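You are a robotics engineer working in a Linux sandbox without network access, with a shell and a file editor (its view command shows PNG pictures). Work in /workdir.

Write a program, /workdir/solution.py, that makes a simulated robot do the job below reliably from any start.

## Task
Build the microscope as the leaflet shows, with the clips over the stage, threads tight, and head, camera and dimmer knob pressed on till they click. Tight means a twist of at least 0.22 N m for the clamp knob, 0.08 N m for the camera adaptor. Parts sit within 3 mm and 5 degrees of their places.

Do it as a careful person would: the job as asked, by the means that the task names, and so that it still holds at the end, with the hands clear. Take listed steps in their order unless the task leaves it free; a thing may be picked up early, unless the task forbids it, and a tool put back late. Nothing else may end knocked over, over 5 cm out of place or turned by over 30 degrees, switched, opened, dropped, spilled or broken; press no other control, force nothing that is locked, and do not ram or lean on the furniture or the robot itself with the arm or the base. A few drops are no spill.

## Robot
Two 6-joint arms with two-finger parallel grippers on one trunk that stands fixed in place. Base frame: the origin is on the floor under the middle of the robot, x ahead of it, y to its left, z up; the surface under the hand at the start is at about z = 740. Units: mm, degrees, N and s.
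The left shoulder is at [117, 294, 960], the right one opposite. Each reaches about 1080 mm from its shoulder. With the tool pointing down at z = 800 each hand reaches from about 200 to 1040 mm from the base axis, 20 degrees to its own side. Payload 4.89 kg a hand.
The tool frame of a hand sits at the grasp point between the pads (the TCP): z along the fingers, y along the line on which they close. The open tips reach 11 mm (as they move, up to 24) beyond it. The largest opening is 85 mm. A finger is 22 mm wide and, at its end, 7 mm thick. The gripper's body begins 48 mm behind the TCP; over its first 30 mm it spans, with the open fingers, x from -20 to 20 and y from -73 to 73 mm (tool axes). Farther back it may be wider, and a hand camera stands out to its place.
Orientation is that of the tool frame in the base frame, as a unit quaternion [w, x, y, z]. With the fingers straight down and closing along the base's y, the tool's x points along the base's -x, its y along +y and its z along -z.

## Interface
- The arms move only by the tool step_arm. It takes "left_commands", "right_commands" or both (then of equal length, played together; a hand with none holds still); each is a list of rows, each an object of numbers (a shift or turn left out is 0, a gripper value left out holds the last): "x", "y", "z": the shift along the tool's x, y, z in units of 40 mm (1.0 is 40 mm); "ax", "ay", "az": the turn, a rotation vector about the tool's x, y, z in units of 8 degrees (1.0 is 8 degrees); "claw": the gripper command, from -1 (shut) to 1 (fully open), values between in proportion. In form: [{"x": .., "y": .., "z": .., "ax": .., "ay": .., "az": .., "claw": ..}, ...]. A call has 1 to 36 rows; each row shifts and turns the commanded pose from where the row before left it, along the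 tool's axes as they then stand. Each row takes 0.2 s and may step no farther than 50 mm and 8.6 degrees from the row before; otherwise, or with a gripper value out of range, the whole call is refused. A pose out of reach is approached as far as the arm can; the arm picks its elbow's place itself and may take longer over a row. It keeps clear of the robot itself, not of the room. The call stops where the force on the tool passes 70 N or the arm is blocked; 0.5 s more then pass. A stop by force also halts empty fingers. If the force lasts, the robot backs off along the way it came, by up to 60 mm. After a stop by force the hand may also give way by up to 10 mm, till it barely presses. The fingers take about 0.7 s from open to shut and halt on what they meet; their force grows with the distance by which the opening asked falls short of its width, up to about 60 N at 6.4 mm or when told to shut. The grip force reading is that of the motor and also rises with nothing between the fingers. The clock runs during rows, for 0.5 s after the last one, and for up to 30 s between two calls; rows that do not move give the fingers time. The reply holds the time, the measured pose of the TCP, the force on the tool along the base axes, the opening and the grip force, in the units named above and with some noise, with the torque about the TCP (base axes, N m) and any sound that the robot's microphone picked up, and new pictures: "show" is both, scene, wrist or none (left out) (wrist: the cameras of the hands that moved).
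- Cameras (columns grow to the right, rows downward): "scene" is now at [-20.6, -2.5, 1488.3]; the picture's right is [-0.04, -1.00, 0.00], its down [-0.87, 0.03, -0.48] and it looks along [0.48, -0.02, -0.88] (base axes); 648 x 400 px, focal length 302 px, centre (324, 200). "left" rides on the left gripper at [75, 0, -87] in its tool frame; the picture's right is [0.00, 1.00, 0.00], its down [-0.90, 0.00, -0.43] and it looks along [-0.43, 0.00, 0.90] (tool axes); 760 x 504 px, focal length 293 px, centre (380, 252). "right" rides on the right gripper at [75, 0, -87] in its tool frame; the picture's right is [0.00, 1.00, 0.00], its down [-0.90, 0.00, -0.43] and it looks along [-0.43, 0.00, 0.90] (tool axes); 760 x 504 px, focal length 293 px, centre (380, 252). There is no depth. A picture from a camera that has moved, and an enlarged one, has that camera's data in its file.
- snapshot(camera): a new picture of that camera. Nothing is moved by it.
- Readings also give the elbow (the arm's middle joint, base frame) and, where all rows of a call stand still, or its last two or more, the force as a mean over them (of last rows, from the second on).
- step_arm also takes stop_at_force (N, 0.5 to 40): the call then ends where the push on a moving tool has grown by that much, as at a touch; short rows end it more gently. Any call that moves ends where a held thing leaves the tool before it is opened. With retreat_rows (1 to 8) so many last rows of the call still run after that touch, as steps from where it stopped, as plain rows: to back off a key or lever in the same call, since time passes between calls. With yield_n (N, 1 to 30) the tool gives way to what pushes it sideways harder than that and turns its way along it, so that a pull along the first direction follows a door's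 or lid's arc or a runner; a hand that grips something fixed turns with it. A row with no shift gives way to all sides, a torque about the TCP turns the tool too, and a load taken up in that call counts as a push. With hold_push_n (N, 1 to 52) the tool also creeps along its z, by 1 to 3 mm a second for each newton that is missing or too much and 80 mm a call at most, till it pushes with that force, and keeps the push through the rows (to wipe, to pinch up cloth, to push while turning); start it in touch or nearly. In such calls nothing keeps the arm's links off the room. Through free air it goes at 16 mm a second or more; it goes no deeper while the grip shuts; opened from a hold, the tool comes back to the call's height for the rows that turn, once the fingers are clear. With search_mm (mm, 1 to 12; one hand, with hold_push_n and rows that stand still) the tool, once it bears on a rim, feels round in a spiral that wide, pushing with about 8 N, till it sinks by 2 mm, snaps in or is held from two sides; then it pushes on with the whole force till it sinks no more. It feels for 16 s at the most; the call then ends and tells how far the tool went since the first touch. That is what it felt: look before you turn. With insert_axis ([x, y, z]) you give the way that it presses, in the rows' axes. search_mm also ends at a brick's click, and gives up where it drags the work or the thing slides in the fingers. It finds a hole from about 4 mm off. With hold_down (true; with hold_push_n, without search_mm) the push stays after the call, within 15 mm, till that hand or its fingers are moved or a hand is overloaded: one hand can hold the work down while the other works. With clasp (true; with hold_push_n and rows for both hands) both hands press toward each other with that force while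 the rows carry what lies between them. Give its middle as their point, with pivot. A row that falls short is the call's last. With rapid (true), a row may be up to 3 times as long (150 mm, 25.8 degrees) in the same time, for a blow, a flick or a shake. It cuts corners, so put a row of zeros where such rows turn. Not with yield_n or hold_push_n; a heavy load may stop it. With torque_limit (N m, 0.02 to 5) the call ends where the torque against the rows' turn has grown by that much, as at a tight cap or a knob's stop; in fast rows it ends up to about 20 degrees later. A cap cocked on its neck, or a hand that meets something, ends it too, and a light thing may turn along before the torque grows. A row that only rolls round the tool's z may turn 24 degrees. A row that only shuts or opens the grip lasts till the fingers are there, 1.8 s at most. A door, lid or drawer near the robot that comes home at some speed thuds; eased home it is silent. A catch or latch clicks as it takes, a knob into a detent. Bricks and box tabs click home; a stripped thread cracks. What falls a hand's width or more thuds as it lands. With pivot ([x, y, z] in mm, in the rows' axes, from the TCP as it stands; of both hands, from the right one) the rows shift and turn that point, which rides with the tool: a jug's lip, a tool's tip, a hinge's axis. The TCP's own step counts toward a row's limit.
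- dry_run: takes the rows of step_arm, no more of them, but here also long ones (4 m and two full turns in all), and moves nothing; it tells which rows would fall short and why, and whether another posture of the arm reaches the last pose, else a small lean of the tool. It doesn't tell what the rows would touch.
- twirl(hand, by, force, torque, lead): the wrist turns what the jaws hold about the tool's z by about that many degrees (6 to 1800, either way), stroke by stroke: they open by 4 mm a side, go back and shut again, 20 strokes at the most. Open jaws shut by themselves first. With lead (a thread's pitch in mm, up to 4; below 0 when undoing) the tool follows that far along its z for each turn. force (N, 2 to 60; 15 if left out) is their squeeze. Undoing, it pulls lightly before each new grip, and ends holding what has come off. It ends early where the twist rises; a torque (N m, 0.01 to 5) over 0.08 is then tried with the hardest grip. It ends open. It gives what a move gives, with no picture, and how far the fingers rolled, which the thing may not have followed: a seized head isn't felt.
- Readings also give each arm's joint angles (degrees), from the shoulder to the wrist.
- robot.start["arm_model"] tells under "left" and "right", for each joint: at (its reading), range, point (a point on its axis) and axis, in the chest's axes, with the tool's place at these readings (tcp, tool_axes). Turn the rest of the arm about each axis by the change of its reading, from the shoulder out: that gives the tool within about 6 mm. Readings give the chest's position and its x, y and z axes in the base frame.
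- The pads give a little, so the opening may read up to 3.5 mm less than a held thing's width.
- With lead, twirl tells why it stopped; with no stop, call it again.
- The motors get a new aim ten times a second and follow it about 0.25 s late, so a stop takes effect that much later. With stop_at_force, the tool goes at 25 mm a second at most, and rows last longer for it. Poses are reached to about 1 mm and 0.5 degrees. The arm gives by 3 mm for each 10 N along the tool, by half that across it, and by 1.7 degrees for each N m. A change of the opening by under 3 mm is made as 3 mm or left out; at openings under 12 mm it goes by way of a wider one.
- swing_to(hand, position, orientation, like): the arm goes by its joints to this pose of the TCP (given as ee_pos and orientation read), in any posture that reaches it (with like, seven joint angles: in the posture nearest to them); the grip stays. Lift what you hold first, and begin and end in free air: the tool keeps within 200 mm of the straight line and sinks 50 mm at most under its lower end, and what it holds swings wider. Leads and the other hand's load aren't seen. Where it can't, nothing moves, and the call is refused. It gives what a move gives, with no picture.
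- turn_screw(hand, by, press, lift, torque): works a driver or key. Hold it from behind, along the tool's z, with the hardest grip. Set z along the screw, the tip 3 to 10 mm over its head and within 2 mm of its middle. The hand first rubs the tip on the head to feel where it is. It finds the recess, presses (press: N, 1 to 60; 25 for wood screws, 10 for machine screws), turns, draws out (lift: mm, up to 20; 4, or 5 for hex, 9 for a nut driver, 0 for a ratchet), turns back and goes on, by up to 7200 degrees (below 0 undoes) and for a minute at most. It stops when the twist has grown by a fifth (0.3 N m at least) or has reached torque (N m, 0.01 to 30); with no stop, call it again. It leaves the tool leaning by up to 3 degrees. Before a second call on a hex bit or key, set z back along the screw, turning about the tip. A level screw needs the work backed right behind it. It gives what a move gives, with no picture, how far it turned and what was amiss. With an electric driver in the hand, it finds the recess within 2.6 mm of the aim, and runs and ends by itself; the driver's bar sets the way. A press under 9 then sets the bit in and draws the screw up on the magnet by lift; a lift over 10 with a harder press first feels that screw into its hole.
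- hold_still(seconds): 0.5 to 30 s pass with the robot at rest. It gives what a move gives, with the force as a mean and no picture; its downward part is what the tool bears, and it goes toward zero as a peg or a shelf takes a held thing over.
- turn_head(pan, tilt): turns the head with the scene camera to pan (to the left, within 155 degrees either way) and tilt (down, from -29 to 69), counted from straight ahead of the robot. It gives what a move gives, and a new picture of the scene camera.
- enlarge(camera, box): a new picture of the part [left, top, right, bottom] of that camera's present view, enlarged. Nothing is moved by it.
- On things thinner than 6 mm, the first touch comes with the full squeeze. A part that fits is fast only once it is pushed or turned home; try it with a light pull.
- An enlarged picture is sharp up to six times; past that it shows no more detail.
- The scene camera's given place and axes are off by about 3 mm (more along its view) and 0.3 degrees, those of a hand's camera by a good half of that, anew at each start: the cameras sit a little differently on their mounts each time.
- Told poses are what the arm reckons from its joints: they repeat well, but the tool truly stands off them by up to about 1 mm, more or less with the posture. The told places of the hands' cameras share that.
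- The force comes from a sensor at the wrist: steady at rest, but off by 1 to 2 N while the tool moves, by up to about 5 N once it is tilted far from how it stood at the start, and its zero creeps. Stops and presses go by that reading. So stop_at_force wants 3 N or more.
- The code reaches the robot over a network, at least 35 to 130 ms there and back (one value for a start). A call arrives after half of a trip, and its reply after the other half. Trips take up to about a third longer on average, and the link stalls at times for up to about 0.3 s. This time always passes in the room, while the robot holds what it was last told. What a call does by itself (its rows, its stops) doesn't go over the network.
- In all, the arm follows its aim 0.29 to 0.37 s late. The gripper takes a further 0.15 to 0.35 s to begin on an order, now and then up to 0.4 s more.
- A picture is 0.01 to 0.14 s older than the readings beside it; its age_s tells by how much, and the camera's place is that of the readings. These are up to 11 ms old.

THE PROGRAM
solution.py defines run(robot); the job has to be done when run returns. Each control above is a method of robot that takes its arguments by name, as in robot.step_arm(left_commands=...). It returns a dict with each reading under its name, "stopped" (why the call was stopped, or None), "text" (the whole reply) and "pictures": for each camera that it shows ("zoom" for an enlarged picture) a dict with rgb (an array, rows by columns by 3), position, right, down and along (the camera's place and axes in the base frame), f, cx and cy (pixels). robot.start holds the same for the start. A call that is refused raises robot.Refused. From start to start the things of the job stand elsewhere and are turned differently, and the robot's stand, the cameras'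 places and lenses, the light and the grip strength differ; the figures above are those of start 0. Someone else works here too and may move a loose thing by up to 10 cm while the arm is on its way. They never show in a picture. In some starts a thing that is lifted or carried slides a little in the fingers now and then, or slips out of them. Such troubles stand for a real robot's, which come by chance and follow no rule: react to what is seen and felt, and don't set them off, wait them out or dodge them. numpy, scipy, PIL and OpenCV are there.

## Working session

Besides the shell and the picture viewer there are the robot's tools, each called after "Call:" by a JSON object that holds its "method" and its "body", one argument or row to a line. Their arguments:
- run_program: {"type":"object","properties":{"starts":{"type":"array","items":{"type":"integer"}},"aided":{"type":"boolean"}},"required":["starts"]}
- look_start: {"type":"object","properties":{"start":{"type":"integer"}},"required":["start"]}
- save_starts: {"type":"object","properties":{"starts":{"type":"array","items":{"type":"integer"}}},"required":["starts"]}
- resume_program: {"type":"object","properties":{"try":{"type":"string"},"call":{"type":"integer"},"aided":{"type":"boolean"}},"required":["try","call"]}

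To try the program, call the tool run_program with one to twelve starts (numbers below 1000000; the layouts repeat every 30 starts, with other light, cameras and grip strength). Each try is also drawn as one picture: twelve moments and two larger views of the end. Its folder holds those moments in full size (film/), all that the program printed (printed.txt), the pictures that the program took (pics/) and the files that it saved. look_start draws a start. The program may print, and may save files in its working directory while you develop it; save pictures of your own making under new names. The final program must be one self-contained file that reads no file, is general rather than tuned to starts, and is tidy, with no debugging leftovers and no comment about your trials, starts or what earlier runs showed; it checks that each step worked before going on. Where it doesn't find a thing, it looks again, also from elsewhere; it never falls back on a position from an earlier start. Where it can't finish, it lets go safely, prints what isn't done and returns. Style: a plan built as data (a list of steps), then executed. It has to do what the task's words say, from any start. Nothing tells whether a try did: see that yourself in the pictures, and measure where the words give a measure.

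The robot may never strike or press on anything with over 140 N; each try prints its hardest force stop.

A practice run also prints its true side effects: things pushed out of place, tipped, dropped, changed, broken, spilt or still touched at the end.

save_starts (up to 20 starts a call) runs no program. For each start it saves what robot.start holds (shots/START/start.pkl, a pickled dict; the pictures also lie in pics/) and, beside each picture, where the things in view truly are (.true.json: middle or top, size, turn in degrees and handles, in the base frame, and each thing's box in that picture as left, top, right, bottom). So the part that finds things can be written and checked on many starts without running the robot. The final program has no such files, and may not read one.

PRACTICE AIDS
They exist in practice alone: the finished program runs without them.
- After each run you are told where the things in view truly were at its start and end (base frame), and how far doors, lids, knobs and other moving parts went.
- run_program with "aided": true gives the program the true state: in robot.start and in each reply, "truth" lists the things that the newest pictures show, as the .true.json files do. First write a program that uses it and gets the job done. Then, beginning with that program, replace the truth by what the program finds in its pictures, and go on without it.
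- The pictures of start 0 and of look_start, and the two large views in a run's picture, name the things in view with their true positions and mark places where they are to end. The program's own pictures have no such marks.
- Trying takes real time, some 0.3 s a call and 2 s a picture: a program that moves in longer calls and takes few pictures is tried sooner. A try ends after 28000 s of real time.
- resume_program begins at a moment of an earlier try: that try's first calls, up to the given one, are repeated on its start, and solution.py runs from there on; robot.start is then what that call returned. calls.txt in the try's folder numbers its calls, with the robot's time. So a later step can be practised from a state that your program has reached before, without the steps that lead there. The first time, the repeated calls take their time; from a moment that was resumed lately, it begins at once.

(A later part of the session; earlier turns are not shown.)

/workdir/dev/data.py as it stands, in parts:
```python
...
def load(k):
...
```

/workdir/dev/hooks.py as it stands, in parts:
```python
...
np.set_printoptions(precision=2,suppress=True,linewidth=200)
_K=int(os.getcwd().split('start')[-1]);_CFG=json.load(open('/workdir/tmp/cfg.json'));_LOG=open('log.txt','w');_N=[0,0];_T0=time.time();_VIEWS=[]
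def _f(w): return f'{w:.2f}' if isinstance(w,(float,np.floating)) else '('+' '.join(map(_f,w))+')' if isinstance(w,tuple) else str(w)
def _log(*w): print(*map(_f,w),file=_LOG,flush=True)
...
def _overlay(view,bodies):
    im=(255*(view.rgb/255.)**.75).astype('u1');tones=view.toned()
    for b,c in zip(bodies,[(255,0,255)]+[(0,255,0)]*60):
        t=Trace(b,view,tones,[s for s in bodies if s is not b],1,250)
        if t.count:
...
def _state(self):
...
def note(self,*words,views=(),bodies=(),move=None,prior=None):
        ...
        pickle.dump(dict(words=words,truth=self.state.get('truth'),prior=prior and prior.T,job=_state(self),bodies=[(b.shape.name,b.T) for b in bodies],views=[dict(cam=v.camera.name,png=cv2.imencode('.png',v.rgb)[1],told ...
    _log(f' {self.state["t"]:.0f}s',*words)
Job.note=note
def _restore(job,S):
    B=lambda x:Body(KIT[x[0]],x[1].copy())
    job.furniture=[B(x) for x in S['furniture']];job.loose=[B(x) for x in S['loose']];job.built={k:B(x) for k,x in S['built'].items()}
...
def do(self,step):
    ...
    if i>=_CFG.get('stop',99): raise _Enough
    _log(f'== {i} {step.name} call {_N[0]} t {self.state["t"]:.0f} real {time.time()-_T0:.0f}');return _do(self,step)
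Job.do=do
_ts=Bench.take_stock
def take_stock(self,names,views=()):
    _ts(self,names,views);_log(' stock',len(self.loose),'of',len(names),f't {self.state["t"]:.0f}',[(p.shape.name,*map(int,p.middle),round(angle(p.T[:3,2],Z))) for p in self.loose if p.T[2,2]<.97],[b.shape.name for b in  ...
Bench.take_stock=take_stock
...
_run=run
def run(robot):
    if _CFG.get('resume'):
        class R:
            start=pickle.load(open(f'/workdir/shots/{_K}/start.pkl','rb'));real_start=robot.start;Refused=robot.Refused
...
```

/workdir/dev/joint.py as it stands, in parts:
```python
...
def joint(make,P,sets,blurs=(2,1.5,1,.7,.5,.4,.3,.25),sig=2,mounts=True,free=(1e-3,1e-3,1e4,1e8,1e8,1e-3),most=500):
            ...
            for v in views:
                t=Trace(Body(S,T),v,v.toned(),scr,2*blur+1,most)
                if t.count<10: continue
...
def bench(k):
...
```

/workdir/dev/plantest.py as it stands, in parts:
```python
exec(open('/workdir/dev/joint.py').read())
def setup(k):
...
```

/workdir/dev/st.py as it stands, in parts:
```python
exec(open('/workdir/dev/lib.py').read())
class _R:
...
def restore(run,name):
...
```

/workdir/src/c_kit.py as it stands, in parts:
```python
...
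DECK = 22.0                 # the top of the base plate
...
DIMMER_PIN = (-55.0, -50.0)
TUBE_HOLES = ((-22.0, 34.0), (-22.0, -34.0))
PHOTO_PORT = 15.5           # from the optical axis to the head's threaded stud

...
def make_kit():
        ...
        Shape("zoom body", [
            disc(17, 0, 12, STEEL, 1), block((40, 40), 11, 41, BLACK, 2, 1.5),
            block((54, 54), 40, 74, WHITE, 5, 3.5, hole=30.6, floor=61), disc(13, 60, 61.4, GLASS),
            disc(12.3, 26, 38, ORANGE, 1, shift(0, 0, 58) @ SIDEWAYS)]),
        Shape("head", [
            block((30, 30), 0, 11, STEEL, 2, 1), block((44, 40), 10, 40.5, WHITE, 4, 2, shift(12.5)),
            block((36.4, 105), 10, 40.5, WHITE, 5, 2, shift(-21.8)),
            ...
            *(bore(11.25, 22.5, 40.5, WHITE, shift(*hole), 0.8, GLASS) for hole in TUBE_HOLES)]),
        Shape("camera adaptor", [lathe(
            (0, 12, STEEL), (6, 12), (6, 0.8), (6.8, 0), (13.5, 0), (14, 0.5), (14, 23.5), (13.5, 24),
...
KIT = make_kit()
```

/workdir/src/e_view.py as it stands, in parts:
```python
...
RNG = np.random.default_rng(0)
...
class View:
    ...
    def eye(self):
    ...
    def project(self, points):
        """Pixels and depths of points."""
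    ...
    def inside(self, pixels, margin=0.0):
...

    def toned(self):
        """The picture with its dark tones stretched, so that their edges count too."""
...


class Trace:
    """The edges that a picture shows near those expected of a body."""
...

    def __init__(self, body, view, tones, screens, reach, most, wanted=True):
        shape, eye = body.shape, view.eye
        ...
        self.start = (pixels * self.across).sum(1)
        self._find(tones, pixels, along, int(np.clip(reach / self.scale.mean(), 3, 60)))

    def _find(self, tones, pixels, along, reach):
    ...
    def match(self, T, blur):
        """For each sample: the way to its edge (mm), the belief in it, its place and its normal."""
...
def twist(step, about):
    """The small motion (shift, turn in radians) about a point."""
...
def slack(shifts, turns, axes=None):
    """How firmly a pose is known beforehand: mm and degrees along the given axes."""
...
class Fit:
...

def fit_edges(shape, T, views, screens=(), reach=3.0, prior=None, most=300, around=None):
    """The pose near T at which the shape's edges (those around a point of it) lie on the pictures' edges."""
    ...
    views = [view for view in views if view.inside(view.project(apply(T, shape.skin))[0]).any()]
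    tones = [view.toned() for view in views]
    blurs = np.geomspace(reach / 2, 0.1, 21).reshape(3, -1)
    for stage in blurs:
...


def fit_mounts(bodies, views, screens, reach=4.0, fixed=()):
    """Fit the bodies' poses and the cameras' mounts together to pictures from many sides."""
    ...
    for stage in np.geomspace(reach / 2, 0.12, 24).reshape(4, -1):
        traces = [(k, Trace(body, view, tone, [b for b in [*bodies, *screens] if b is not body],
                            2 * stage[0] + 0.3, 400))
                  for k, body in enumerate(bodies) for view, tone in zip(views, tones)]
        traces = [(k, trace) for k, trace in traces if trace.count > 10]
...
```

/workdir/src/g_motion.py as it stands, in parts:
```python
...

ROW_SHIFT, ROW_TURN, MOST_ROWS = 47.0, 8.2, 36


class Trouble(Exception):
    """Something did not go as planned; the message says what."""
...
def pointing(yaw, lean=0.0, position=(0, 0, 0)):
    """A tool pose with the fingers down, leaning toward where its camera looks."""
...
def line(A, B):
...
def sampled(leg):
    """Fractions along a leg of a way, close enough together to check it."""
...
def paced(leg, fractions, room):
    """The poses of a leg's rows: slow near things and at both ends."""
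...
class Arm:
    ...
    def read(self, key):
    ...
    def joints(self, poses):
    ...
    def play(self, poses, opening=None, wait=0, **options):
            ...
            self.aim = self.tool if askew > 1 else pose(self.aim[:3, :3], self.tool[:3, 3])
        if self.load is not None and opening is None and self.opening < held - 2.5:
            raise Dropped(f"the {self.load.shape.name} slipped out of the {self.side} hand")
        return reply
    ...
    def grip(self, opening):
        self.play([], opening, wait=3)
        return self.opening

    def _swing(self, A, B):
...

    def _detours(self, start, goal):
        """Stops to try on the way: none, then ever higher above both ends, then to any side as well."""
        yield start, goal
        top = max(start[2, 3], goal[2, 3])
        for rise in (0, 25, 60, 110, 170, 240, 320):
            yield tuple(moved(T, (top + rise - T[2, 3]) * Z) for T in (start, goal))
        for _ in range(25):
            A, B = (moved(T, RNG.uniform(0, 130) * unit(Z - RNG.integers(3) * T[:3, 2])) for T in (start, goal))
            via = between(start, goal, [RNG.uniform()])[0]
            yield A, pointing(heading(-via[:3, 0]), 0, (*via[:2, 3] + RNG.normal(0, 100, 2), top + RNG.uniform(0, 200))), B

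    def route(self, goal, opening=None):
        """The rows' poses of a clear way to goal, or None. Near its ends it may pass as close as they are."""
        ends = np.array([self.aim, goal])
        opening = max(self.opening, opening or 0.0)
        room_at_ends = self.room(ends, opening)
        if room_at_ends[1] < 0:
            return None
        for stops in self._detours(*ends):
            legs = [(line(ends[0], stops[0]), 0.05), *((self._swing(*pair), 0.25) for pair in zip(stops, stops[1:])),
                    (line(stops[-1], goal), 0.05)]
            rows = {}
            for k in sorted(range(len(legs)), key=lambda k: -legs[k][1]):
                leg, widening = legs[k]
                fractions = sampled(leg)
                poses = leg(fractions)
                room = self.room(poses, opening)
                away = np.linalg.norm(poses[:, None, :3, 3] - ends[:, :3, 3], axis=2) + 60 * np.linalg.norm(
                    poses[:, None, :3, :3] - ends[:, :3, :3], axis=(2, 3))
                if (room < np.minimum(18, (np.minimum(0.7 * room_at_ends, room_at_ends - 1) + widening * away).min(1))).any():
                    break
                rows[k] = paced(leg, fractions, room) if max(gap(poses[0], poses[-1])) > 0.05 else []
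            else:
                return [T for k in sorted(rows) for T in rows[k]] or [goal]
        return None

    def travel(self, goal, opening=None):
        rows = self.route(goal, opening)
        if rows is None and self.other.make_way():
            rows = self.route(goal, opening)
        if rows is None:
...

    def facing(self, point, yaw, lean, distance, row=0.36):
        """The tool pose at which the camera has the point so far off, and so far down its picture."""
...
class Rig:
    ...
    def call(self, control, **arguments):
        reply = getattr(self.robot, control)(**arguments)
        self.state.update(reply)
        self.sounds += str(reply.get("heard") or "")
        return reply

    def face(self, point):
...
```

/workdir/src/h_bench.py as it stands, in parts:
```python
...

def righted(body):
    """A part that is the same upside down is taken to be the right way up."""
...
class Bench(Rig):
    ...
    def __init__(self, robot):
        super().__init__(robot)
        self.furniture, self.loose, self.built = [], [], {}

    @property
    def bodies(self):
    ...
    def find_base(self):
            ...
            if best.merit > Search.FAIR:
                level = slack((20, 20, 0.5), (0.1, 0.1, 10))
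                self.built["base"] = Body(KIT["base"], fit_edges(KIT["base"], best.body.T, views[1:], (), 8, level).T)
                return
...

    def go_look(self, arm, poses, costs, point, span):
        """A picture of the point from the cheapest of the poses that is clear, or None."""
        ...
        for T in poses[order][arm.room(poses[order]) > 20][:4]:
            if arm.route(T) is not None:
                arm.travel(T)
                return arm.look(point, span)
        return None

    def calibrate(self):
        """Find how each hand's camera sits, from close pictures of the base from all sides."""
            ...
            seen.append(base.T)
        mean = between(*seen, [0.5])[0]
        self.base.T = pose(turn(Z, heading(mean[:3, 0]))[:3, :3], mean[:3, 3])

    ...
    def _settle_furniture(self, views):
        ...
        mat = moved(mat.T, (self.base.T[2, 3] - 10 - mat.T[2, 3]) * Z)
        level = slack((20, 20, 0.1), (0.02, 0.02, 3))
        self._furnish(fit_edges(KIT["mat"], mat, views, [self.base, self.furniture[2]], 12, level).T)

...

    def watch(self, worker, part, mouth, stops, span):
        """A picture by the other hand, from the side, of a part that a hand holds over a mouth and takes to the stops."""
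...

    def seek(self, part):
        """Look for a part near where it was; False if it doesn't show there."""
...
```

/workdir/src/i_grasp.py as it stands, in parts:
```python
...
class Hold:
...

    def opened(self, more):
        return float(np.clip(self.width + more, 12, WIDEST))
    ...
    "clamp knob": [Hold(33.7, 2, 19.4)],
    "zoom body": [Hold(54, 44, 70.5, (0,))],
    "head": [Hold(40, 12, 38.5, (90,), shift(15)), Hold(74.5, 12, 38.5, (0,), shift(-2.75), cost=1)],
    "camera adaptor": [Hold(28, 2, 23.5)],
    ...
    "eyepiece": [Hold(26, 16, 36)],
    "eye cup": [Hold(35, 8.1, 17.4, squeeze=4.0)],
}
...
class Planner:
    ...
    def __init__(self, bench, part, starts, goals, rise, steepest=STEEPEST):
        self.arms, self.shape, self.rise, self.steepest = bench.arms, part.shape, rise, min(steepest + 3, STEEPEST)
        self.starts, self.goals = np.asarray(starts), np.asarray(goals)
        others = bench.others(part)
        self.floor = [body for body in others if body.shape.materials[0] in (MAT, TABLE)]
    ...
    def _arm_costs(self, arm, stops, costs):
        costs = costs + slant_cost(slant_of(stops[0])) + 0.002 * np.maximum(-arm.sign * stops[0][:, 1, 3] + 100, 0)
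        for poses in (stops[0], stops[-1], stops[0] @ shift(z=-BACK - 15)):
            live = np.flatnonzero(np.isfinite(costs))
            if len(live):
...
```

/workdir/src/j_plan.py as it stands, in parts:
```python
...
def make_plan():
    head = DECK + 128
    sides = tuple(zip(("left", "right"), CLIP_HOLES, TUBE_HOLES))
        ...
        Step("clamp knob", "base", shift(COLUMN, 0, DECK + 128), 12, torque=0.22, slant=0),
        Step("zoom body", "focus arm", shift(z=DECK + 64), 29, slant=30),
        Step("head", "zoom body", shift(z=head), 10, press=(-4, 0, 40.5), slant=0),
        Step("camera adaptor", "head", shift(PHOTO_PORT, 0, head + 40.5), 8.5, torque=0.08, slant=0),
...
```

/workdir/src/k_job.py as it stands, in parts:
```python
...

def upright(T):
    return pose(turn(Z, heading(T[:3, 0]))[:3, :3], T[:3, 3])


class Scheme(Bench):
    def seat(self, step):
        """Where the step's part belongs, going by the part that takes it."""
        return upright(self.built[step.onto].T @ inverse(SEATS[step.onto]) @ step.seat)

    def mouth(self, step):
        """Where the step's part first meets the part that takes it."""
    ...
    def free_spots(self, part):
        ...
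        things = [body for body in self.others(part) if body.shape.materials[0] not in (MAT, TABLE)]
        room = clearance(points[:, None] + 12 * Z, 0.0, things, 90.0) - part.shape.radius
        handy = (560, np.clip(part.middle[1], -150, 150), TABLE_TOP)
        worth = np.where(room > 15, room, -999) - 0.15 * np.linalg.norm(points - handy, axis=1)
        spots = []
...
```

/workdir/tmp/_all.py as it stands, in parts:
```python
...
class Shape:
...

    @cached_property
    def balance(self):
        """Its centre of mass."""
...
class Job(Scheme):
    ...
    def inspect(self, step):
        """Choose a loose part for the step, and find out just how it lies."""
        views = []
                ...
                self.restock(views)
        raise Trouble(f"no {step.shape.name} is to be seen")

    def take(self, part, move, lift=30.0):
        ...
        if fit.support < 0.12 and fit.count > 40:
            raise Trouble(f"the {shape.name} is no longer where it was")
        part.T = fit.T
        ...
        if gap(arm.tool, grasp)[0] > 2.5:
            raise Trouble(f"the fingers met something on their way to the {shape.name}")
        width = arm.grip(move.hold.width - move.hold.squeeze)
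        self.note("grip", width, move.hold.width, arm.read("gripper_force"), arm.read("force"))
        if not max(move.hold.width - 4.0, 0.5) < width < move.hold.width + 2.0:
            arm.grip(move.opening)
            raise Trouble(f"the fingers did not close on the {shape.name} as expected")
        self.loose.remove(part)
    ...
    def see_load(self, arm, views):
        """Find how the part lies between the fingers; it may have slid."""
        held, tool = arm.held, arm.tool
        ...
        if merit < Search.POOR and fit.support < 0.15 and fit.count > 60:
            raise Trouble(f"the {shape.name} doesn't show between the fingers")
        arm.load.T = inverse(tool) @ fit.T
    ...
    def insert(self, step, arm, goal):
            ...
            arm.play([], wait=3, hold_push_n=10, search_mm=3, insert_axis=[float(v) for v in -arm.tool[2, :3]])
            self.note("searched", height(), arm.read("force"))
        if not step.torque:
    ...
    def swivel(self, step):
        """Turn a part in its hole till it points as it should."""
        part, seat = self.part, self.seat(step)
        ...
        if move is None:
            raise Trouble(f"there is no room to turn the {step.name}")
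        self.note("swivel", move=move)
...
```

View /workdir/tmp/a.png

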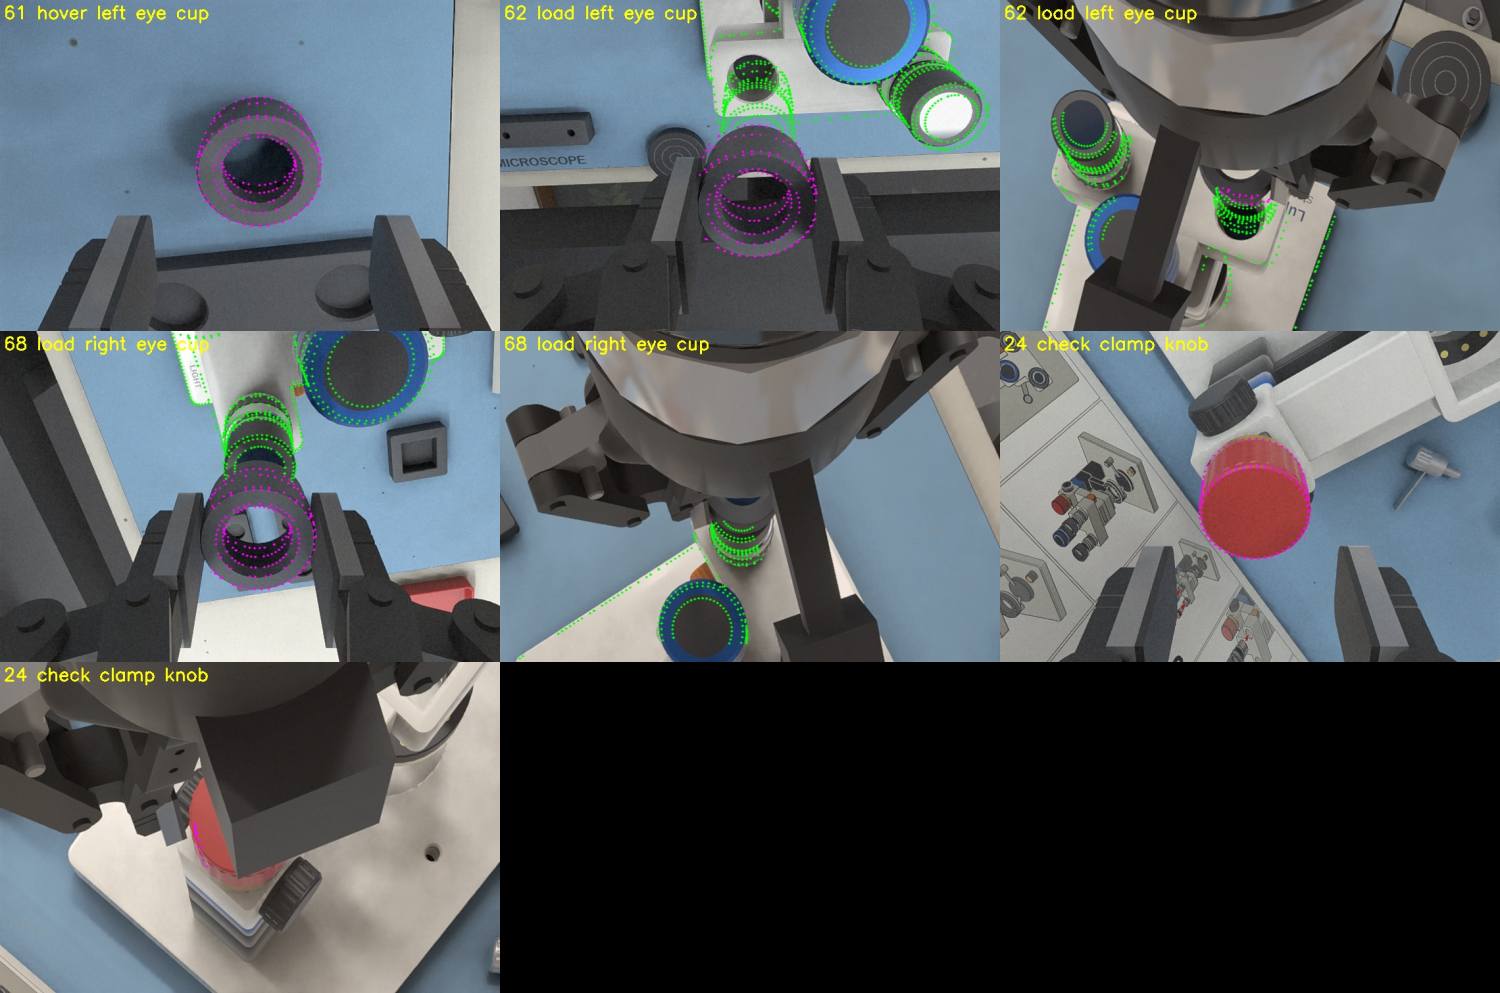

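```bash
cd /workdir && cat > dev/ed.py <<'E'
def sub(f,a,b):
    f='/workdir/'+f;s=open(f).read();assert s.count(a)==1,(f,a,s.count(a));open(f,'w').write(s.replace(a,b))
def cut(f,a,z,b):
    """replace from the start of a up to the start of z"""
    f='/workdir/'+f;s=open(f).read();assert s.count(a)==1,(f,a,s.count(a));i=s.index(a);k=s.index(z,i+1) if z else len(s);open(f,'w').write(s[:i]+b+s[k:])
E
cp -r src tmp/src_012; python - <<'E'
exec(open('/workdir/dev/ed.py').read())
k='src/c_kit.py'
sub(k,"((-22.0, 34.0), (-22.0, -34.0))","((-16.0, 34.0), (-16.0, -34.0))")
sub(k,"PHOTO_PORT = 15.5","PHOTO_PORT = 21.7")
sub(k,"block((40, 40), 11, 41, BLACK, 2, 1.5),\n            block((54, 54), 40, 74,","block((40, 40), 11.8, 43, BLACK, 2, 1.5),\n            block((54, 54), 42, 74,")
cut(k,'            block((30, 30), 0, 11, STEEL','        Shape("camera adaptor"','''            block((30, 30), 0, 11, STEEL, 2, 1), block((44, 40), 10, 40, WHITE, 4, 2, shift(18.7)),
            block((36.4, 105), 10, 40, WHITE, 5, 2, shift(-15.8)),
            disc(5.9, 39.5, 48.5, STEEL, 0.8, shift(PHOTO_PORT)),
            *(bore(11.25, 22, 40, WHITE, shift(*hole), 0.8, GLASS) for hole in TUBE_HOLES)]),
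''')
g='src/i_grasp.py'
sub(g,'[Hold(40, 12, 38.5, (90,), shift(15)), Hold(74.5, 12, 38.5, (0,), shift(-2.75), cost=1)]','[Hold(40, 12, 38, (90,), shift(20)), Hold(74.5, 12, 38, (0,), shift(3.4), cost=1)]')
sub(g,'Hold(54, 44, 70.5, (0,))','Hold(54, 45.5, 70.5, (0,))')
sub(g,'squeeze=4.0','squeeze=6.0')
sub(g,"""        self.starts, self.goals = np.asarray(starts), np.asarray(goals)
""","""        self.starts, self.goals, self.mishaps = np.asarray(starts), np.asarray(goals), bench.mishaps
""")
sub(g,"""        for poses in (stops[0], stops[-1], stops[0] @ shift(z=-BACK - 15)):
""","""        for T in (T for unlucky, T in self.mishaps if unlucky is arm):
            costs += 3.0 * (np.linalg.norm(stops[0][:, :3] - T[:3], axis=1) < (0.4, 0.4, 0.4, 25)).all(1)
        for poses in (stops[0], stops[-1], stops[0] @ shift(z=-BACK - 15)):
""")
v='src/e_view.py'
cut(v,"def fit_edges(","def fit_mounts(",'''def fit_motion(bodies, views, screens, reach, prior, pivot, within=math.inf, most=300):
    """The common motion that lays the bodies' edges (those so near to the pivot) on the pictures' edges."""
    motion = np.eye(4)
    wanted = [np.linalg.norm(apply(body.T, body.shape.edges) - pivot, axis=1) < within for body in bodies]
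    sights = [(k, view) for k, body in enumerate(bodies) for view in views
              if wanted[k].any() and view.inside(view.project(body.skin)[0]).any()]
    shares = np.array([body.shape.radius * edges.mean() ** 0.5 for body, edges in zip(bodies, wanted)])
    shares = (most * shares / max(shares.max(), 1e-6)).astype(int) + 6
    for stage in np.geomspace(reach / 2, 0.1, 21).reshape(3, -1):
        placed = [Body(body.shape, motion @ body.T) for body in bodies]
        traces = [(k, Trace(placed[k], view, [*screens, *placed[:k], *placed[k + 1:]], 2 * stage[0] + 0.3,
                            shares[k], wanted[k])) for k, view in sights]
        traces = [(k, trace) for k, trace in traces if trace.count > 5]
        if not traces:
            return Fit(motion, 0.0, 0)
        for blur in np.repeat(stage, 2):
            about = apply(motion, pivot)
            miss, belief, points, normal = (np.concatenate(column) for column in zip(
                *(trace.match(motion @ bodies[k].T, blur) for k, trace in traces)))
            J = np.column_stack([normal, np.cross(points - about, normal)])
            weight = belief / (belief + 0.15) / (12 * (blur ** 2 + 0.04))
            off = np.concatenate([about - pivot, np.radians(rotvec(motion))])
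            step = np.linalg.solve((J.T * weight) @ J + prior, J.T @ (weight * miss) - prior @ off)
            motion = twist(step, about) @ motion
    belief = np.concatenate([trace.match(motion @ bodies[k].T, 0.2)[1] for k, trace in traces])
    return Fit(motion, float(belief.mean()), len(belief))


def fit_edges(shape, T, views, screens=(), reach=3.0, prior=None, most=300, pivot=None):
    """The pose near T at which the shape's edges lie on the pictures' edges."""
    body = Body(shape, T)
    fit = fit_motion([body], views, screens, reach, slack(20, 30) if prior is None else prior,
                     body.middle if pivot is None else pivot, most=most)
    return Fit(fit.T @ T, fit.support, fit.count)


''')
sub(v,"    def toned(self):","    @cached_property\n    def tones(self):")
sub(v,"def __init__(self, body, view, tones, screens,","def __init__(self, body, view, screens,")
sub(v,"self._find(tones, pixels","self._find(view.tones, pixels")
sub(v,"    tones = [view.toned() for view in views]\n","")
sub(v,"""Trace(body, view, tone, [b for b in [*bodies, *screens] if b is not body],
                            2 * stage[0] + 0.3, 400))
                  for k, body in enumerate(bodies) for view, tone in zip(views, tones)]""","""Trace(body, view, [b for b in [*bodies, *screens] if b is not body], 2 * stage[0] + 0.3, 400))
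                  for k, body in enumerate(bodies) for view in views]""")
for f in ('dev/hooks.py','dev/lib.py'):
    s=open('/workdir/'+f).read().replace(';tones=view.toned()','').replace('    tones=view.toned()\n','').replace('view,tones,','view,');open('/workdir/'+f,'w').write(s)
sub('dev/joint.py','v,v.toned(),scr','v,scr')

m='src/g_motion.py'
cut(m,"    def _detours(","    def facing(",'''    def _detours(self, start, goal):
        """Stops to try on the way: none, then ever higher above both ends, then to any side as well."""
        low = self.load is not None or np.linalg.norm(start[:2, 3] - goal[:2, 3]) < 60
        if low or min(start[2, 3], goal[2, 3]) > SAFE_HEIGHT:
            yield start, goal
        top = max(start[2, 3], goal[2, 3], 0 if low else SAFE_HEIGHT)
        for rise in (0, 25, 60, 110, 170, 240, 320):
            yield tuple(moved(T, (top + rise - T[2, 3]) * Z) for T in (start, goal))
        for _ in range(25):
            A, B = (self._way_out(T) for T in (start, goal))
            via = between(start, goal, [RNG.uniform()])[0]
            yield A, pointing(heading(-via[:3, 0]), 0, (*via[:2, 3] + RNG.normal(0, 100, 2), top + RNG.uniform(0, 200))), B

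    def _way_out(self, T):
        """A pose some way off T, up or back and to any side, that has room on the straight way there."""
        ways = RNG.uniform(30, 150) * unit(Z - RNG.integers(3, size=(4, 1)) * T[:3, 2] + RNG.normal(0, 0.8, (4, 3)))
        room = self.room(np.array([moved(T, share * way) for way in ways for share in (0.3, 0.6, 1.0)]))
        return moved(T, ways[room.reshape(4, 3).min(1).argmax()])

    def route(self, goal, opening=None, margins=(18, 9, 3)):
        """The rows' poses of a clear way to goal, or None. Near its ends it may pass as close as they are."""
        ends = np.array([self.aim, goal])
        opening = max(self.opening, opening or 0.0)
        room_at_ends = self.room(ends, opening)
        if room_at_ends[1] < 0:
            return None
        for margin, stops in ((margin, stops) for margin in margins for stops in self._detours(*ends)):
            legs = [(line(ends[0], stops[0]), 0.05), *((self._swing(*pair), 0.25) for pair in zip(stops, stops[1:])),
                    (line(stops[-1], goal), 0.05)]
            rows = {}
            for k in sorted(range(len(legs)), key=lambda k: -legs[k][1]):
                leg, widening = legs[k]
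                fractions = sampled(leg)
                poses = leg(fractions)
                room = self.room(poses, opening)
                away = np.linalg.norm(poses[:, None, :3, 3] - ends[:, :3, 3], axis=2) + 60 * np.linalg.norm(
                    poses[:, None, :3, :3] - ends[:, :3, :3], axis=(2, 3))
                needed = (np.minimum(0.7 * room_at_ends, room_at_ends - 1) + widening * away).min(1)
                if (room < np.minimum(margin, needed)).any():
                    break
                rows[k] = paced(leg, fractions, room) if max(gap(poses[0], poses[-1])) > 0.05 else []
            else:
                return [T for k in sorted(rows) for T in rows[k]] or [goal]
        return None

    def follow(self, rows, opening=None):
        """Go along a route; False if there is none."""
        if rows is None:
            return False
        reply = self.play(rows, opening)
        if reply["stopped"] or gap(self.tool, rows[-1])[0] > 10:
            raise Trouble(f"the {self.side} hand was held up on its way")
        if gap(self.tool, rows[-1])[0] > 2:
            self.ease(rows[-1])
        return True

    def travel(self, goal, opening=None):
        """Go to a pose by a clear way; the other hand parks if it is in the way."""
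        other = self.other
        if self.follow(self.route(goal, opening, (18,)), opening):
            return
        if not other.parked and other.load is None:
            other.follow(other.route(other.parking))
        if not self.follow(self.route(goal, opening), opening):
            raise Trouble(f"there is no clear way for the {self.side} hand")

    def park(self):
        if not self.parked:
            self.travel(self.parking)

''')
sub(m,"MOST_ROWS = 47.0, 8.2, 36\n","MOST_ROWS = 47.0, 8.2, 36\nSAFE_HEIGHT = 860.0     # above any loose part, wherever it has been moved\n")
sub(m,"""        if self.load is not None and opening is None and self.opening < held - 2.5:
""","""        if self.load is not None and opening is None and (
                self.opening < max(held - 2.5, 0.4) or "left the tool" in str(reply["stopped"])):
""")
sub(m,"""        self.play([], opening, wait=3)
""","""        if self.play([], opening, wait=3)["stopped"]:
            self.play([], opening, wait=3)
""")
sub(m,"""        reply = getattr(self.robot, control)(**arguments)
""","""        try:
            reply = getattr(self.robot, control)(**arguments)
        except self.robot.Refused as refusal:
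            raise Trouble(f"the robot refused: {refusal}") from refusal
""")
h='src/h_bench.py'
sub(h,"""            if arm.route(T) is not None:
                arm.travel(T)
                return""","""            if arm.follow(arm.route(T, margins=(18,))):
                return""")
cut(h,"    def watch(","    def seek(",'''    def watch(self, worker, marks, stops):
        """Put the other hand where it sees the marks from the side, clear of a hand that will go to the stops."""
        arm, point = worker.other, marks.mean(0)
        poses = np.array([arm.facing(point, yaw, lean, distance, 0.45) for yaw in range(0, 360, 15)
                          for lean in (15, 30, 45) for distance in (240, 310, 400)])
        poses = poses[arm.elbow_room(poses, [body for T in stops for body in worker.bodies(T)]) > 15]
        if len(poses):
            eyes = (poses @ arm.camera.seat)[:, :3, 3]
            lines = marks[:, None] + np.geomspace(5, 220, 24)[:, None] * unit(eyes[:, None] - marks)[:, :, None]
            hidden = clearance(lines.reshape(-1, 24, 3), 1.0, self.bodies + worker.bodies(), 1.0) < 0
            alike = unit(eyes - point) @ unit((worker.tool @ worker.camera.seat)[:3, 3] - point)
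            costs = (10 * hidden.reshape(len(poses), -1).mean(1) + 5 * alike ** 2 + 2 * unit(eyes - point)[:, 2] ** 2
                     + np.linalg.norm(eyes - point, axis=1) / 120
                     + np.abs(arm.joints(poses) - arm.joints(arm.aim[None])).max(1) / 150)
            if self.go_to_best(arm, poses, costs):
                return
        arm.park()

    def track(self, views, screens, point, within, reach, prior):
        """Move the microscope, as far as it is built, to where the views show it."""
        fit = fit_motion(list(self.built.values()), views, screens, reach, prior, point, within)
        self.note("track", fit.support, fit.count, apply(fit.T, point) - point, rotvec(fit.T)[2])
        if fit.support > 0.15:
            for body in self.built.values():
                body.T = upright(fit.T @ body.T)
        return fit.support > 0.15

    def line_up(self, view, screens, point):
        """Shift a view so that it shows the microscope round a point where that is known to be."""
        fit = fit_motion(list(self.built.values()), [view], screens, 3.0, slack(1.2, 0.1), point, 70)
        self.note("line up", fit.support, fit.count, apply(fit.T, point) - point)
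        if fit.support > 0.15:
            view.told = inverse(fit.T) @ view.told
        return view

''')
cut(h,"    def go_look(","    def calibrate(",'''    def go_to_best(self, arm, poses, costs):
        """Go to the cheapest of the poses that is clear; False if there is none."""
        poses = poses[np.argsort(costs, kind="stable")[:120]]
        return any(arm.follow(arm.route(T, margins=(18,))) for T in poses[arm.room(poses) > 20][:5])

    def go_look(self, arm, poses, costs, point, span):
        return arm.look(point, span) if self.go_to_best(arm, poses, costs) else None

''')
sub(h,"""        self.furniture, self.loose, self.built = [], [], {}
""","""        self.furniture, self.loose, self.built = [], [], {}
        self.mishaps = []       # arms and tool poses at which something went wrong
""")
sub(h,"def righted(body):","""def upright(T):
    return pose(turn(Z, heading(T[:3, 0]))[:3, :3], T[:3, 3])


def level(shifts, turns):
    \"\"\"The slack of something that stays level and at its height.\"\"\"
    return slack((shifts, shifts, 0.01), (0.01, 0.01, turns))


def righted(body):""")
sub(h,"""                level = slack((20, 20, 0.5), (0.1, 0.1, 10))
                self.built["base"] = Body(KIT["base"], fit_edges(KIT["base"], best.body.T, views[1:], (), 8, level).T)""","""                fit = fit_edges(KIT["base"], best.body.T, views[1:], (), 8, slack((20, 20, 0.5), (0.1, 0.1, 10)))
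                self.built["base"] = Body(KIT["base"], fit.T)""")
sub(h,"""        mean = between(*seen, [0.5])[0]
        self.base.T = pose(turn(Z, heading(mean[:3, 0]))[:3, :3], mean[:3, 3])""","""        self.base.T = upright(between(*seen, [0.5])[0])""")
sub(h,"""        level = slack((20, 20, 0.1), (0.02, 0.02, 3))
""","")
sub(h,"[self.base, self.furniture[2]], 12, level).T)","[self.base, self.furniture[2]], 12, level(20, 3)).T)")
j='src/k_job.py'
cut(j,"def upright(T):","class Scheme","")
sub(j,"""        room = clearance(points[:, None] + 12 * Z, 0.0, things, 90.0) - part.shape.radius
""","""        room = np.minimum(clearance(points[:, None] + 12 * Z, 0.0, things, 90.0) - part.shape.radius,
                          clearance(points[:, None] + 120 * Z, 0.0, things, 190.0) - 100)
""")
sub(j,"np.where(room > 15, room, -999)","room - 200 * (room < 15)")
p='src/j_plan.py'
cut(p,"    head = DECK + 128","    sides =","    head = DECK + 126\n")
sub(p,"shift(z=DECK + 64), 29","shift(z=DECK + 62), 30")
sub(p,"press=(-4, 0, 40.5)","press=(0, 0, 40)")
for a,b in ((40.5,40),(64.5,64),(24.5,24),(47.5,47),(74.6,74.1)): sub(p,f"head + {a})",f"head + {b})")
E
cat > src/l_job.py <<'E'


# ---------------------------------------------------------------------------
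# Doing the steps
# ---------------------------------------------------------------------------

SEATED = 2.3        # a part that is no higher than this above its seat sits in it
PITCH = 1.25


def span_for(shape):
    return float(np.clip(2.2 * shape.radius + 50, 100, 200))


class Job(Scheme):
    def __init__(self, robot):
        super().__init__(robot)
        self.todo = list(PLAN)
        self.part = self.move = None        # the part at hand, and how it is being moved
        self.fast = False                   # it has clicked, or its thread is tight

    def note(self, *words, **things):
        pass

    # -- Looking

    def screens_for(self, part):
        return [body for body in self.others(part) if body.shape.spacing <= 3 and body.near(part, 60)]

    def restock(self, views=()):
        self.take_stock([step.shape.name for step in self.todo], views)

    def inspect(self, step):
        """Choose a loose part for the step, and find out just how it lies."""
        views = []
        for attempt in range(6):
            parts = [part for part in self.loose if part.shape is step.shape]
            if self.part not in parts:
                self.part = min(parts, key=lambda part: np.linalg.norm(part.middle - self.mouth(step)), default=None)
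            if self.part is not None:
                part, views = self.part, []
                for _ in range(2):
                    views += self.look_round(part.middle, 2, 150 + part.shape.radius, span_for(part.shape) + 50,
                                             eyes=[view.eye for view in views], part=part)
                    seen = self.recognise(part, views)
                    self.note("inspect", seen, views=views, bodies=[part])
                    if seen:
                        return
            if self.part is None or attempt % 2 or not self.seek(self.part):
                self.restock(views)
        raise Trouble(f"no {step.shape.name} is to be seen")

    def sight(self, arm, part, point):
        """Close pictures of a part at the microscope, which is first put where the arm's camera shows it."""
        span = span_for(part.shape) + 10
        wide, close = arm.look((point + self.base.middle) / 2, 330), arm.look(point, span)
        if not self.track([wide], [part], self.base.middle, math.inf, 10.0, level(5, 2)):
            raise Trouble("the microscope is no longer where it was")
        self.track([close], [part], point, 50, 4.0, level(1.2, 0.5))
        if arm.other.parked:
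            return [close]
        return [close, self.line_up(arm.other.look(point, span + 10), [part], point)]

    def see_load(self, arm, views):
        """Find how the part lies between the fingers; it may have slid."""
        held, tool = arm.held, arm.tool
        shape, screens = held.shape, self.screens_for(held)
        pinch = apply(tool, (0, 0, tip_reach(arm.opening) - 5))
        down = -unit(Z - tool[2, 1] * tool[:3, 1])
        slides = np.array([moved(turned(held.T, turn(tool[:3, 1], tip), pinch), sunk * down + aside * np.cross(down, tool[:3, 1]))
                           for tip in range(-24, 25, 6) for aside in range(-4, 5, 2) for sunk in range(-6, 19, 2)])
        search = Search(views, self.tops())
        search.assume(self.bodies)
        slides = slides[np.argsort(-search.marks(shape, slides)[0])[:3]]
        spin = 3.0 if self.move.hold.across == ALL_ROUND else 0.7
        kept = fit_edges(shape, held.T, views, screens, 3.0, slack((1.0, 0.7, 1.2), (0.5, 0.8, spin), tool))
        fits = [fit_edges(shape, T, views, screens, 3.0, slack((2.0, 1.0, 2.0), (0.7, 3.0, spin), tool))
                for T in (held.T, *slides)]
        slid = max(fits, key=lambda fit: fit.support)
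        fit = slid if slid.support > (1.2 if len(views) > 1 else 1.6) * kept.support else kept
        self.note("load", [round(f.support, 2) for f in (kept, *fits)], fit.count, apply(fit.T, shape.middle) - held.middle, tool[:3, :3].T @ rotvec(fit.T @ inverse(held.T)), views=views, bodies=[Body(shape, fit.T), *screens], prior=held)
        if fit.support < 0.13 and fit.count > 60:
            raise Trouble(f"the {shape.name} doesn't show between the fingers")
        arm.load.T = inverse(tool) @ fit.T

    def see_at_seat(self, step):
        """How high above its seat pictures show the part at hand; None if it isn't there."""
        part, shape = self.part, step.shape
        joint = (step.axis, 0, 0)
        if part is None or np.linalg.norm((apply(part.T, joint) - self.mouth(step))[:2]) > 25:
            return None
        arm = self.move.arm
        for attempt in range(3):
            spin = turn(Z, heading(part.T[:3, 0]) - heading(self.seat(step)[:3, 0]))
            if attempt and not self.look_round(apply(self.seat(step), shape.middle), 1, 170 + shape.radius, 300, arm,
                                               [(arm.tool @ arm.camera.seat)[:3, 3]], part):
                break
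            views = self.sight(arm, part, apply(self.seat(step) @ spin, shape.middle))
            seat = self.seat(step)
            seat = seat @ spin if step.swivels else min(shape.copies(seat), key=lambda T: gap(T, part.T)[1])
            fits = [fit_edges(shape, shift(z=height) @ seat, views, self.screens_for(part), 3.0,
                              slack((0.5, 0.5, 1.5), (0.7, 0.7, 5.0 if step.swivels else 1.5)), pivot=apply(seat, joint))
                    for height in np.linspace(0, step.depth, 2 + min(int(step.depth / 5), 6))]
            fit = max(fits, key=lambda fit: fit.support * (1.15 if fit is fits[0] else 1.0))
            height = apply(fit.T, joint)[2] - seat[2, 3]
            self.note("check", [round(f.support, 2) for f in fits], fit.count, apply(fit.T, joint) - apply(seat, joint), rotvec(fit.T @ inverse(seat)), views=views, bodies=[Body(shape, fit.T), *self.screens_for(part)])
            if fit.support > 0.22 and fit.count > 40:
                yaw = turn(Z, heading(fit.T[:3, 0]) - heading(seat[:3, 0]))
                part.T = shift(z=height) @ turned(seat, yaw, apply(seat, joint))
                return height
        part.T = moved(part.T, (TABLE_TOP + 20 - part.middle[2]) * Z)
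        return None

    # -- Handling

    def take(self, move, lift):
        arm, part, shape = move.arm, self.part, self.part.shape
        self.move = move
        self.note("move", move=move)
        arm.other.park()
        arm.travel(part.T @ move.grasp @ shift(z=-BACK), move.opening)
        view = arm.look(part.middle, span_for(shape))
        fit = fit_edges(shape, part.T, [view], self.screens_for(part), 2.5, slack(0.6, 0.7))
        self.note("hover", fit.support, fit.T[:3, 3] - part.T[:3, 3], gap(fit.T, part.T)[1], views=[view], bodies=[Body(shape, fit.T)])
        if fit.support < 0.12 and fit.count > 40:
            raise Trouble(f"the {shape.name} is no longer where it was")
        part.T = fit.T
        grasp = part.T @ move.grasp
        arm.ease(grasp @ shift(z=-28), 50)
        arm.ease(grasp, stop_at_force=8)
        if gap(arm.tool, grasp)[0] > 2.5:
            raise Trouble(f"the fingers met something on their way to the {shape.name}")
        width = arm.grip(move.hold.width - move.hold.squeeze)
        self.note("grip", width, move.hold.width, arm.read("gripper_force"), arm.read("force"))
        if not move.hold.fits(width):
            arm.grip(move.opening)
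            raise Trouble(f"the fingers did not close on the {shape.name} as expected")
        self.loose.remove(part)
        arm.load = Body(shape, inverse(arm.tool) @ part.T)
        arm.load.T[1, 3] -= apply(arm.load.T @ move.hold.at, (0, 0, (move.hold.low + move.hold.high) / 2))[1]
        if lift:
            arm.slide(moved(arm.aim, lift * Z), 40)

    def let_go(self):
        """Open the fingers a little and draw back; the part counts as loose again."""
        arm = self.move.arm
        self.part.T, arm.load = arm.held.T, None
        self.loose.append(self.part)
        arm.grip(self.move.hold.opened(NARROW))
        arm.slide(arm.aim @ shift(z=-BACK), 60)

    def put_down(self, goal):
        arm = self.move.arm
        arm.travel(shift(z=HOVER) @ goal @ inverse(arm.load.T))
        if not arm.ease(shift(z=8) @ goal @ inverse(arm.load.T), 20, stop_at_force=4)["stopped"]:
            arm.ease(shift(z=-1.5) @ goal @ inverse(arm.load.T), 10, stop_at_force=4)
        self.let_go()

    def insert(self, step, spin):
        """Bring the held part down into its seat, as far as a light push takes it; False if it stays out."""
        arm = self.move.arm

        def tool_at(height):
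            return shift(z=height) @ self.seat(step) @ spin @ inverse(arm.load.T)

        def height():
            return float(apply(arm.held.T, (step.axis, 0, 0))[2] - self.seat(step)[2, 3])

        arm.travel(tool_at(step.depth + HOVER))
        held, mouth = arm.held, self.mouth(step)
        stops = [tool_at(0) @ turn(Z, yaw) for yaw in range(0, 360, 60 if step.torque else 360)]
        marks = np.concatenate([held.skin[::len(held.shape.skin) // 16], np.tile(mouth + 3 * Z, (6, 1))])
        self.watch(arm, marks, [*stops, tool_at(0) @ shift(z=-BACK - 30)])
        self.see_load(arm, self.sight(arm, held, (mouth + held.middle) / 2))
        if not arm.ease(tool_at(step.depth + 6), 25, stop_at_force=5)["stopped"]:
            arm.ease(tool_at(max(step.depth - 18, -1)), 10, stop_at_force=5)
        self.note("touch", height(), step.depth, arm.read("force"))
        entered = max(step.depth - SEATED, step.depth / 2)
        enough = entered if step.press or step.torque else min(entered, SEATED)
        for width in (0, 3, 6) if height() < entered else (3, 6):
            if width:
                arm.play([], wait=3, hold_push_n=10, search_mm=width, insert_axis=[float(v) for v in -arm.tool[2, :3]])
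                self.note("searched", height(), arm.read("force"))
            if height() < entered and not step.torque:
                arm.slide(moved(arm.aim, -(height() + 8) * Z), 25 if height() > 20 else 10, stop_at_force=14)
                self.note("down", height(), arm.read("force"))
            if height() < enough:
                return True
        arm.slide(moved(arm.aim, (step.depth + HOVER - height()) * Z), 30)
        return False

    def screw(self, step):
        """Turn the held part till the twist at the wrist is half as much again as its thread needs."""
        arm = self.move.arm
        for _ in range(3):
            reply = self.call("twirl", hand=arm.side, by=1260, force=25, torque=1.5 * step.torque, lead=PITCH)
            arm.aim = arm.tool
            self.note("twirl", arm.held.T[2, 3] - self.seat(step)[2, 3], arm.read("moment"))
            self.fast = "rose to the torque" in reply["text"]
            if self.fast or "hold nothing" in reply["text"]:
                break

    def press(self, step):
        """Press the part home with the shut finger tips, harder each time till it clicks."""
        arm, top = self.move.arm, apply(self.seat(step), step.press)
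        above = frame(-Z, (self.move.goal @ self.move.grasp)[:3, 1], top + (step.depth + 4 + tip_reach(0)) * Z)
        arm.travel(moved(above, 25 * Z))
        arm.grip(0)
        for speed in (8, 16, 25):
            self.sounds = ""
            arm.ease(above, 40)
            arm.ease(moved(above, -(step.depth + 24) * Z), speed, stop_at_force=40)
            self.note("pressed", arm.tool[2, 3] - tip_reach(0) - top[2], self.sounds)
            self.fast = "snap" in self.sounds
            if self.fast:
                break
        arm.slide(moved(above, 15 * Z), 50)
        arm.grip(WIDEST)

    def take_at_seat(self, step, lift):
        move = Planner(self, self.part, [self.part.T], step.shape.copies(self.seat(step)), 2.0, min(step.slant, 15)).best()
        if move is None:
            raise Trouble(f"there is no room to turn the {step.name}")
        self.take(move, lift)

    def swivel(self, step):
        """Turn a part in its hole till it points as it should."""
        self.take_at_seat(step, 2.5)
        arm, seat = self.move.arm, self.seat(step)
        by = wrap(heading(seat[:3, 0]) - heading(arm.held.T[:3, 0]))
        arcs = [np.array([turned(arm.aim, turn(Z, yaw), seat[:3, 3]) for yaw in np.linspace(0, way, 2 + int(abs(way) / 6))])
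                for way in (by, by - math.copysign(360, by))]
        arm.play(min(arcs, key=lambda arc: np.abs(np.diff(arm.joints(arc), axis=0)).sum())[1:])
        arm.slide(moved(arm.aim, -8 * Z), 10, stop_at_force=8)
        self.let_go()

    def bring(self, step, lift=30.0):
        """Take the part at hand and put it into its seat, or else down where it can be taken better."""
        move, seat = self.plan_move(step, self.part), self.seat(step)
        self.take(move, lift)
        if gap(move.goal, seat)[0] > 1:
            self.put_down(move.goal)
            return
        self.sounds = ""
        if not any(self.insert(step, inverse(seat) @ move.goal) for _ in range(2)):
            raise Trouble(f"the {step.name} would not go in")
        self.fast = bool(step.press) and "snap" in self.sounds
        if step.torque:
            self.screw(step)
        self.let_go()

    # -- Working through the plan

    def advance(self, step):
        """Look how far the step has got, and do what comes next; True if nothing is left to do."""
        height, fixed = self.see_at_seat(step), bool(step.press or step.torque)
        if height is None:
            self.inspect(step)
            self.bring(step)
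        elif height > (step.depth - SEATED if fixed else SEATED):
            self.bring(step, step.depth + HOVER - height)
        elif step.press and (height > SEATED or not self.fast):
            self.press(step)
        elif step.torque and (height > SEATED or not self.fast):
            self.take_at_seat(step, 0.0)
            self.screw(step)
            self.let_go()
        elif step.swivels and step.shape.apart(self.part.T, self.seat(step))[1] > 2.5:
            self.swivel(step)
        else:
            self.part.T[2, 3] = self.seat(step)[2, 3]
            return True
        return False

    def recover(self, trouble):
        """Get the hands empty and clear, and avoid the same move from now on."""
        self.note("TROUBLE", trouble)
        move = self.move
        if move is not None:
            self.mishaps += [(move.arm, T @ move.grasp) for T in (move.start, move.goal)]
        for arm in self.arms:
            if arm.load is not None and isinstance(trouble, Dropped):
                self.let_go()
                self.part.T = moved(self.part.T, (TABLE_TOP + 20 - self.part.middle[2]) * Z)
            elif arm.load is not None:
                self.put_down(move.start)
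            elif arm.room(arm.aim[None])[0] < 15:
                arm.slide(arm.aim @ shift(z=-BACK), 50)

    def do(self, step):
        self.part, self.move, self.fast, self.mishaps = None, None, False, []
        trouble = None
        for _ in range(16):
            try:
                if trouble is not None:
                    trouble, last = None, trouble
                    self.recover(last)
                if self.advance(step):
                    self.loose.remove(self.part)
                    self.built[step.name] = self.part
                    return
            except Trouble as new:
                trouble = new
        raise trouble or Trouble("it doesn't come to sit as it should")

    def prepare(self):
        self.find_base()
        self.calibrate()
        self.restock()

    def work(self):
        while self.todo:
            self.do(self.todo[0])
            self.todo.pop(0)
        self.clear_the_view()


def run(robot):
    job = Job(robot)
    job.prepare()
    job.work()
E
python - <<'E'
exec(open('/workdir/dev/ed.py').read())
sub('src/i_grasp.py',"""    def opened(self, more):""","""    def fits(self, opening):
        \"\"\"Whether the fingers have stopped where this hold would stop them.\"\"\"
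        return max(self.width - (4.0 if self.squeeze >= 8 else self.squeeze + 1.5), 0.5) < opening < self.width + 2.0

    def opened(self, more):""")
h='dev/hooks.py'
sub(h,"    _log(f'== {i} {step.name}","    if _CFG.get('bail') and self.state['t']>_CFG['bail']: raise _Enough\n    _log(f'== {i} {step.name}")
sub(h,"    _log(f' {self.state[\"t\"]:.0f}s',*words)","    _log(f' {self.state[\"t\"]:.0f}s',*words)\n    if words[0]=='TROUBLE':\n        _TR.append(1);pickle.dump(_state(self),open(f't{len(_TR):02d}.pkl','wb'))\n        if len(_TR)>_CFG.get('troubles',10): raise _Enough")
sub(h,"_VIEWS=[]","_TR=[]")
sub(h,"def run(robot):\n","def run(robot):\n    if not _CFG.get('resume'): pickle.dump({k:v for k,v in robot.start.items() if k!='truth'},open('start.pkl','wb'))\n")
sub(h,"    _ts(self,names,views);","    _TR.append(1) if len(names)<20 else 0\n    if len(_TR)>_CFG.get('troubles',10): raise _Enough\n    _ts(self,names,views);")
E
rm tmp/ready*.pkl; echo '{"cached":1,"bail":2600}' > tmp/cfg.json; python dev/build.py dev/hooks.py
cat > dev/t.py <<'E'
exec(open('/workdir/dev/st.py').read())
Job.note=lambda s,*w,**k: print(*w)
for n,k in ((3,4),(27,10),(46,14)):
    j=restore('012_start0',f'n{n:03d}');a=[a for a in j.arms if a.load][0];st=PLAN[k];t=time.time()
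    j.track(j.views[:1],[a.held],j.base.middle,math.inf,10.,level(5,2));print(time.time()-t)
    j.track(j.views[:1],[a.held],j.mouth(st),50,4.,level(1.2,.5));j.line_up(j.views[1],[a.held],j.mouth(st));print(time.time()-t)
    j.move=Move(a,HOLDS[st.shape.name][0],None,0,None,None,0);j.see_load(a,j.views);print(time.time()-t)
    def gb(arm,poses,costs):
        o=np.argsort(costs)[:120];ok=arm.room(poses[o])>20;T=poses[o][ok][0];e=(T@arm.camera.seat)[:3,3]-j.mouth(st);print('watch',len(poses),ok.sum(),costs[o][ok][0],angle(e,Z),heading(e),np.linalg.norm(e),arm.route(T,margins=(18,)) is not None);return True
    j.go_to_best=gb;h=a.held
    j.watch(a,np.concatenate([h.skin[::len(h.shape.skin)//16],np.tile(j.mouth(st)+3*Z,(6,1))]),[a.aim]);print(time.time()-t)
E
OMP_NUM_THREADS=1 python dev/t.py
```

```text
2662 lines
track 0.5081813879596735 250 [-0.29 -0.23  0.  ] 0.05110754628802748
0.05888080596923828
track 0.3526682746416325 162 [ 0.29  0.16 -0.  ] -0.044076372059247027
line up 0.3922391977086472 100 [-0.01  0.03 -0.02]
0.13781523704528809
load [0.55, 0.54, 0.54, 0.54, 0.31] 495 [-0.11  0.51  1.  ] [-0.08  0.2  -0.03]
0.8120391368865967
watch 54 52 6.998104395951989 58.95049865121958 165.02294628009147 256.7746482861398 False
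1.8578712940216064
track 0.43195217807186875 304 [ 0.75 -0.38  0.  ] 0.2778882558136478
0.2486741542816162
track 0.43300583115200925 153 [-0.69  0.53  0.  ] 0.03579393311206971
line up 0.3901004313799235 85 [-0.13 -0.16 -0.02]
0.4362015724182129
load [0.41, 0.39, 0.37, 0.32, 0.4] 329 [-0.68 -0.73 -0.08] [-0.28 -0.03  0.23]
1.3804473876953125
watch 49 44 4.955164217378293 58.492755276538915 -164.95225114040508 332.9009836662373 True
2.3468549251556396
track 0.4259851933111057 307 [1.07 1.29 0.  ] 0.49422598848806454
0.3734397888183594
track 0.2775209243113246 159 [-0.62 -0.78 -0.  ] -0.2660854321355009
line up 0.2666479601930651 121 [-1.33 -1.5  -0.01]
0.6151518821716309
load [0.65, 0.65, 0.64, 0.64, 0.64] 300 [ 0.7  -1.08 -0.42] [-0.07 -0.01 -0.01]
1.281005620956421
watch 57 49 6.719661819187493 59.69960711866723 -0.2771337652343421 322.70218776552144 True
1.3870813846588135
```

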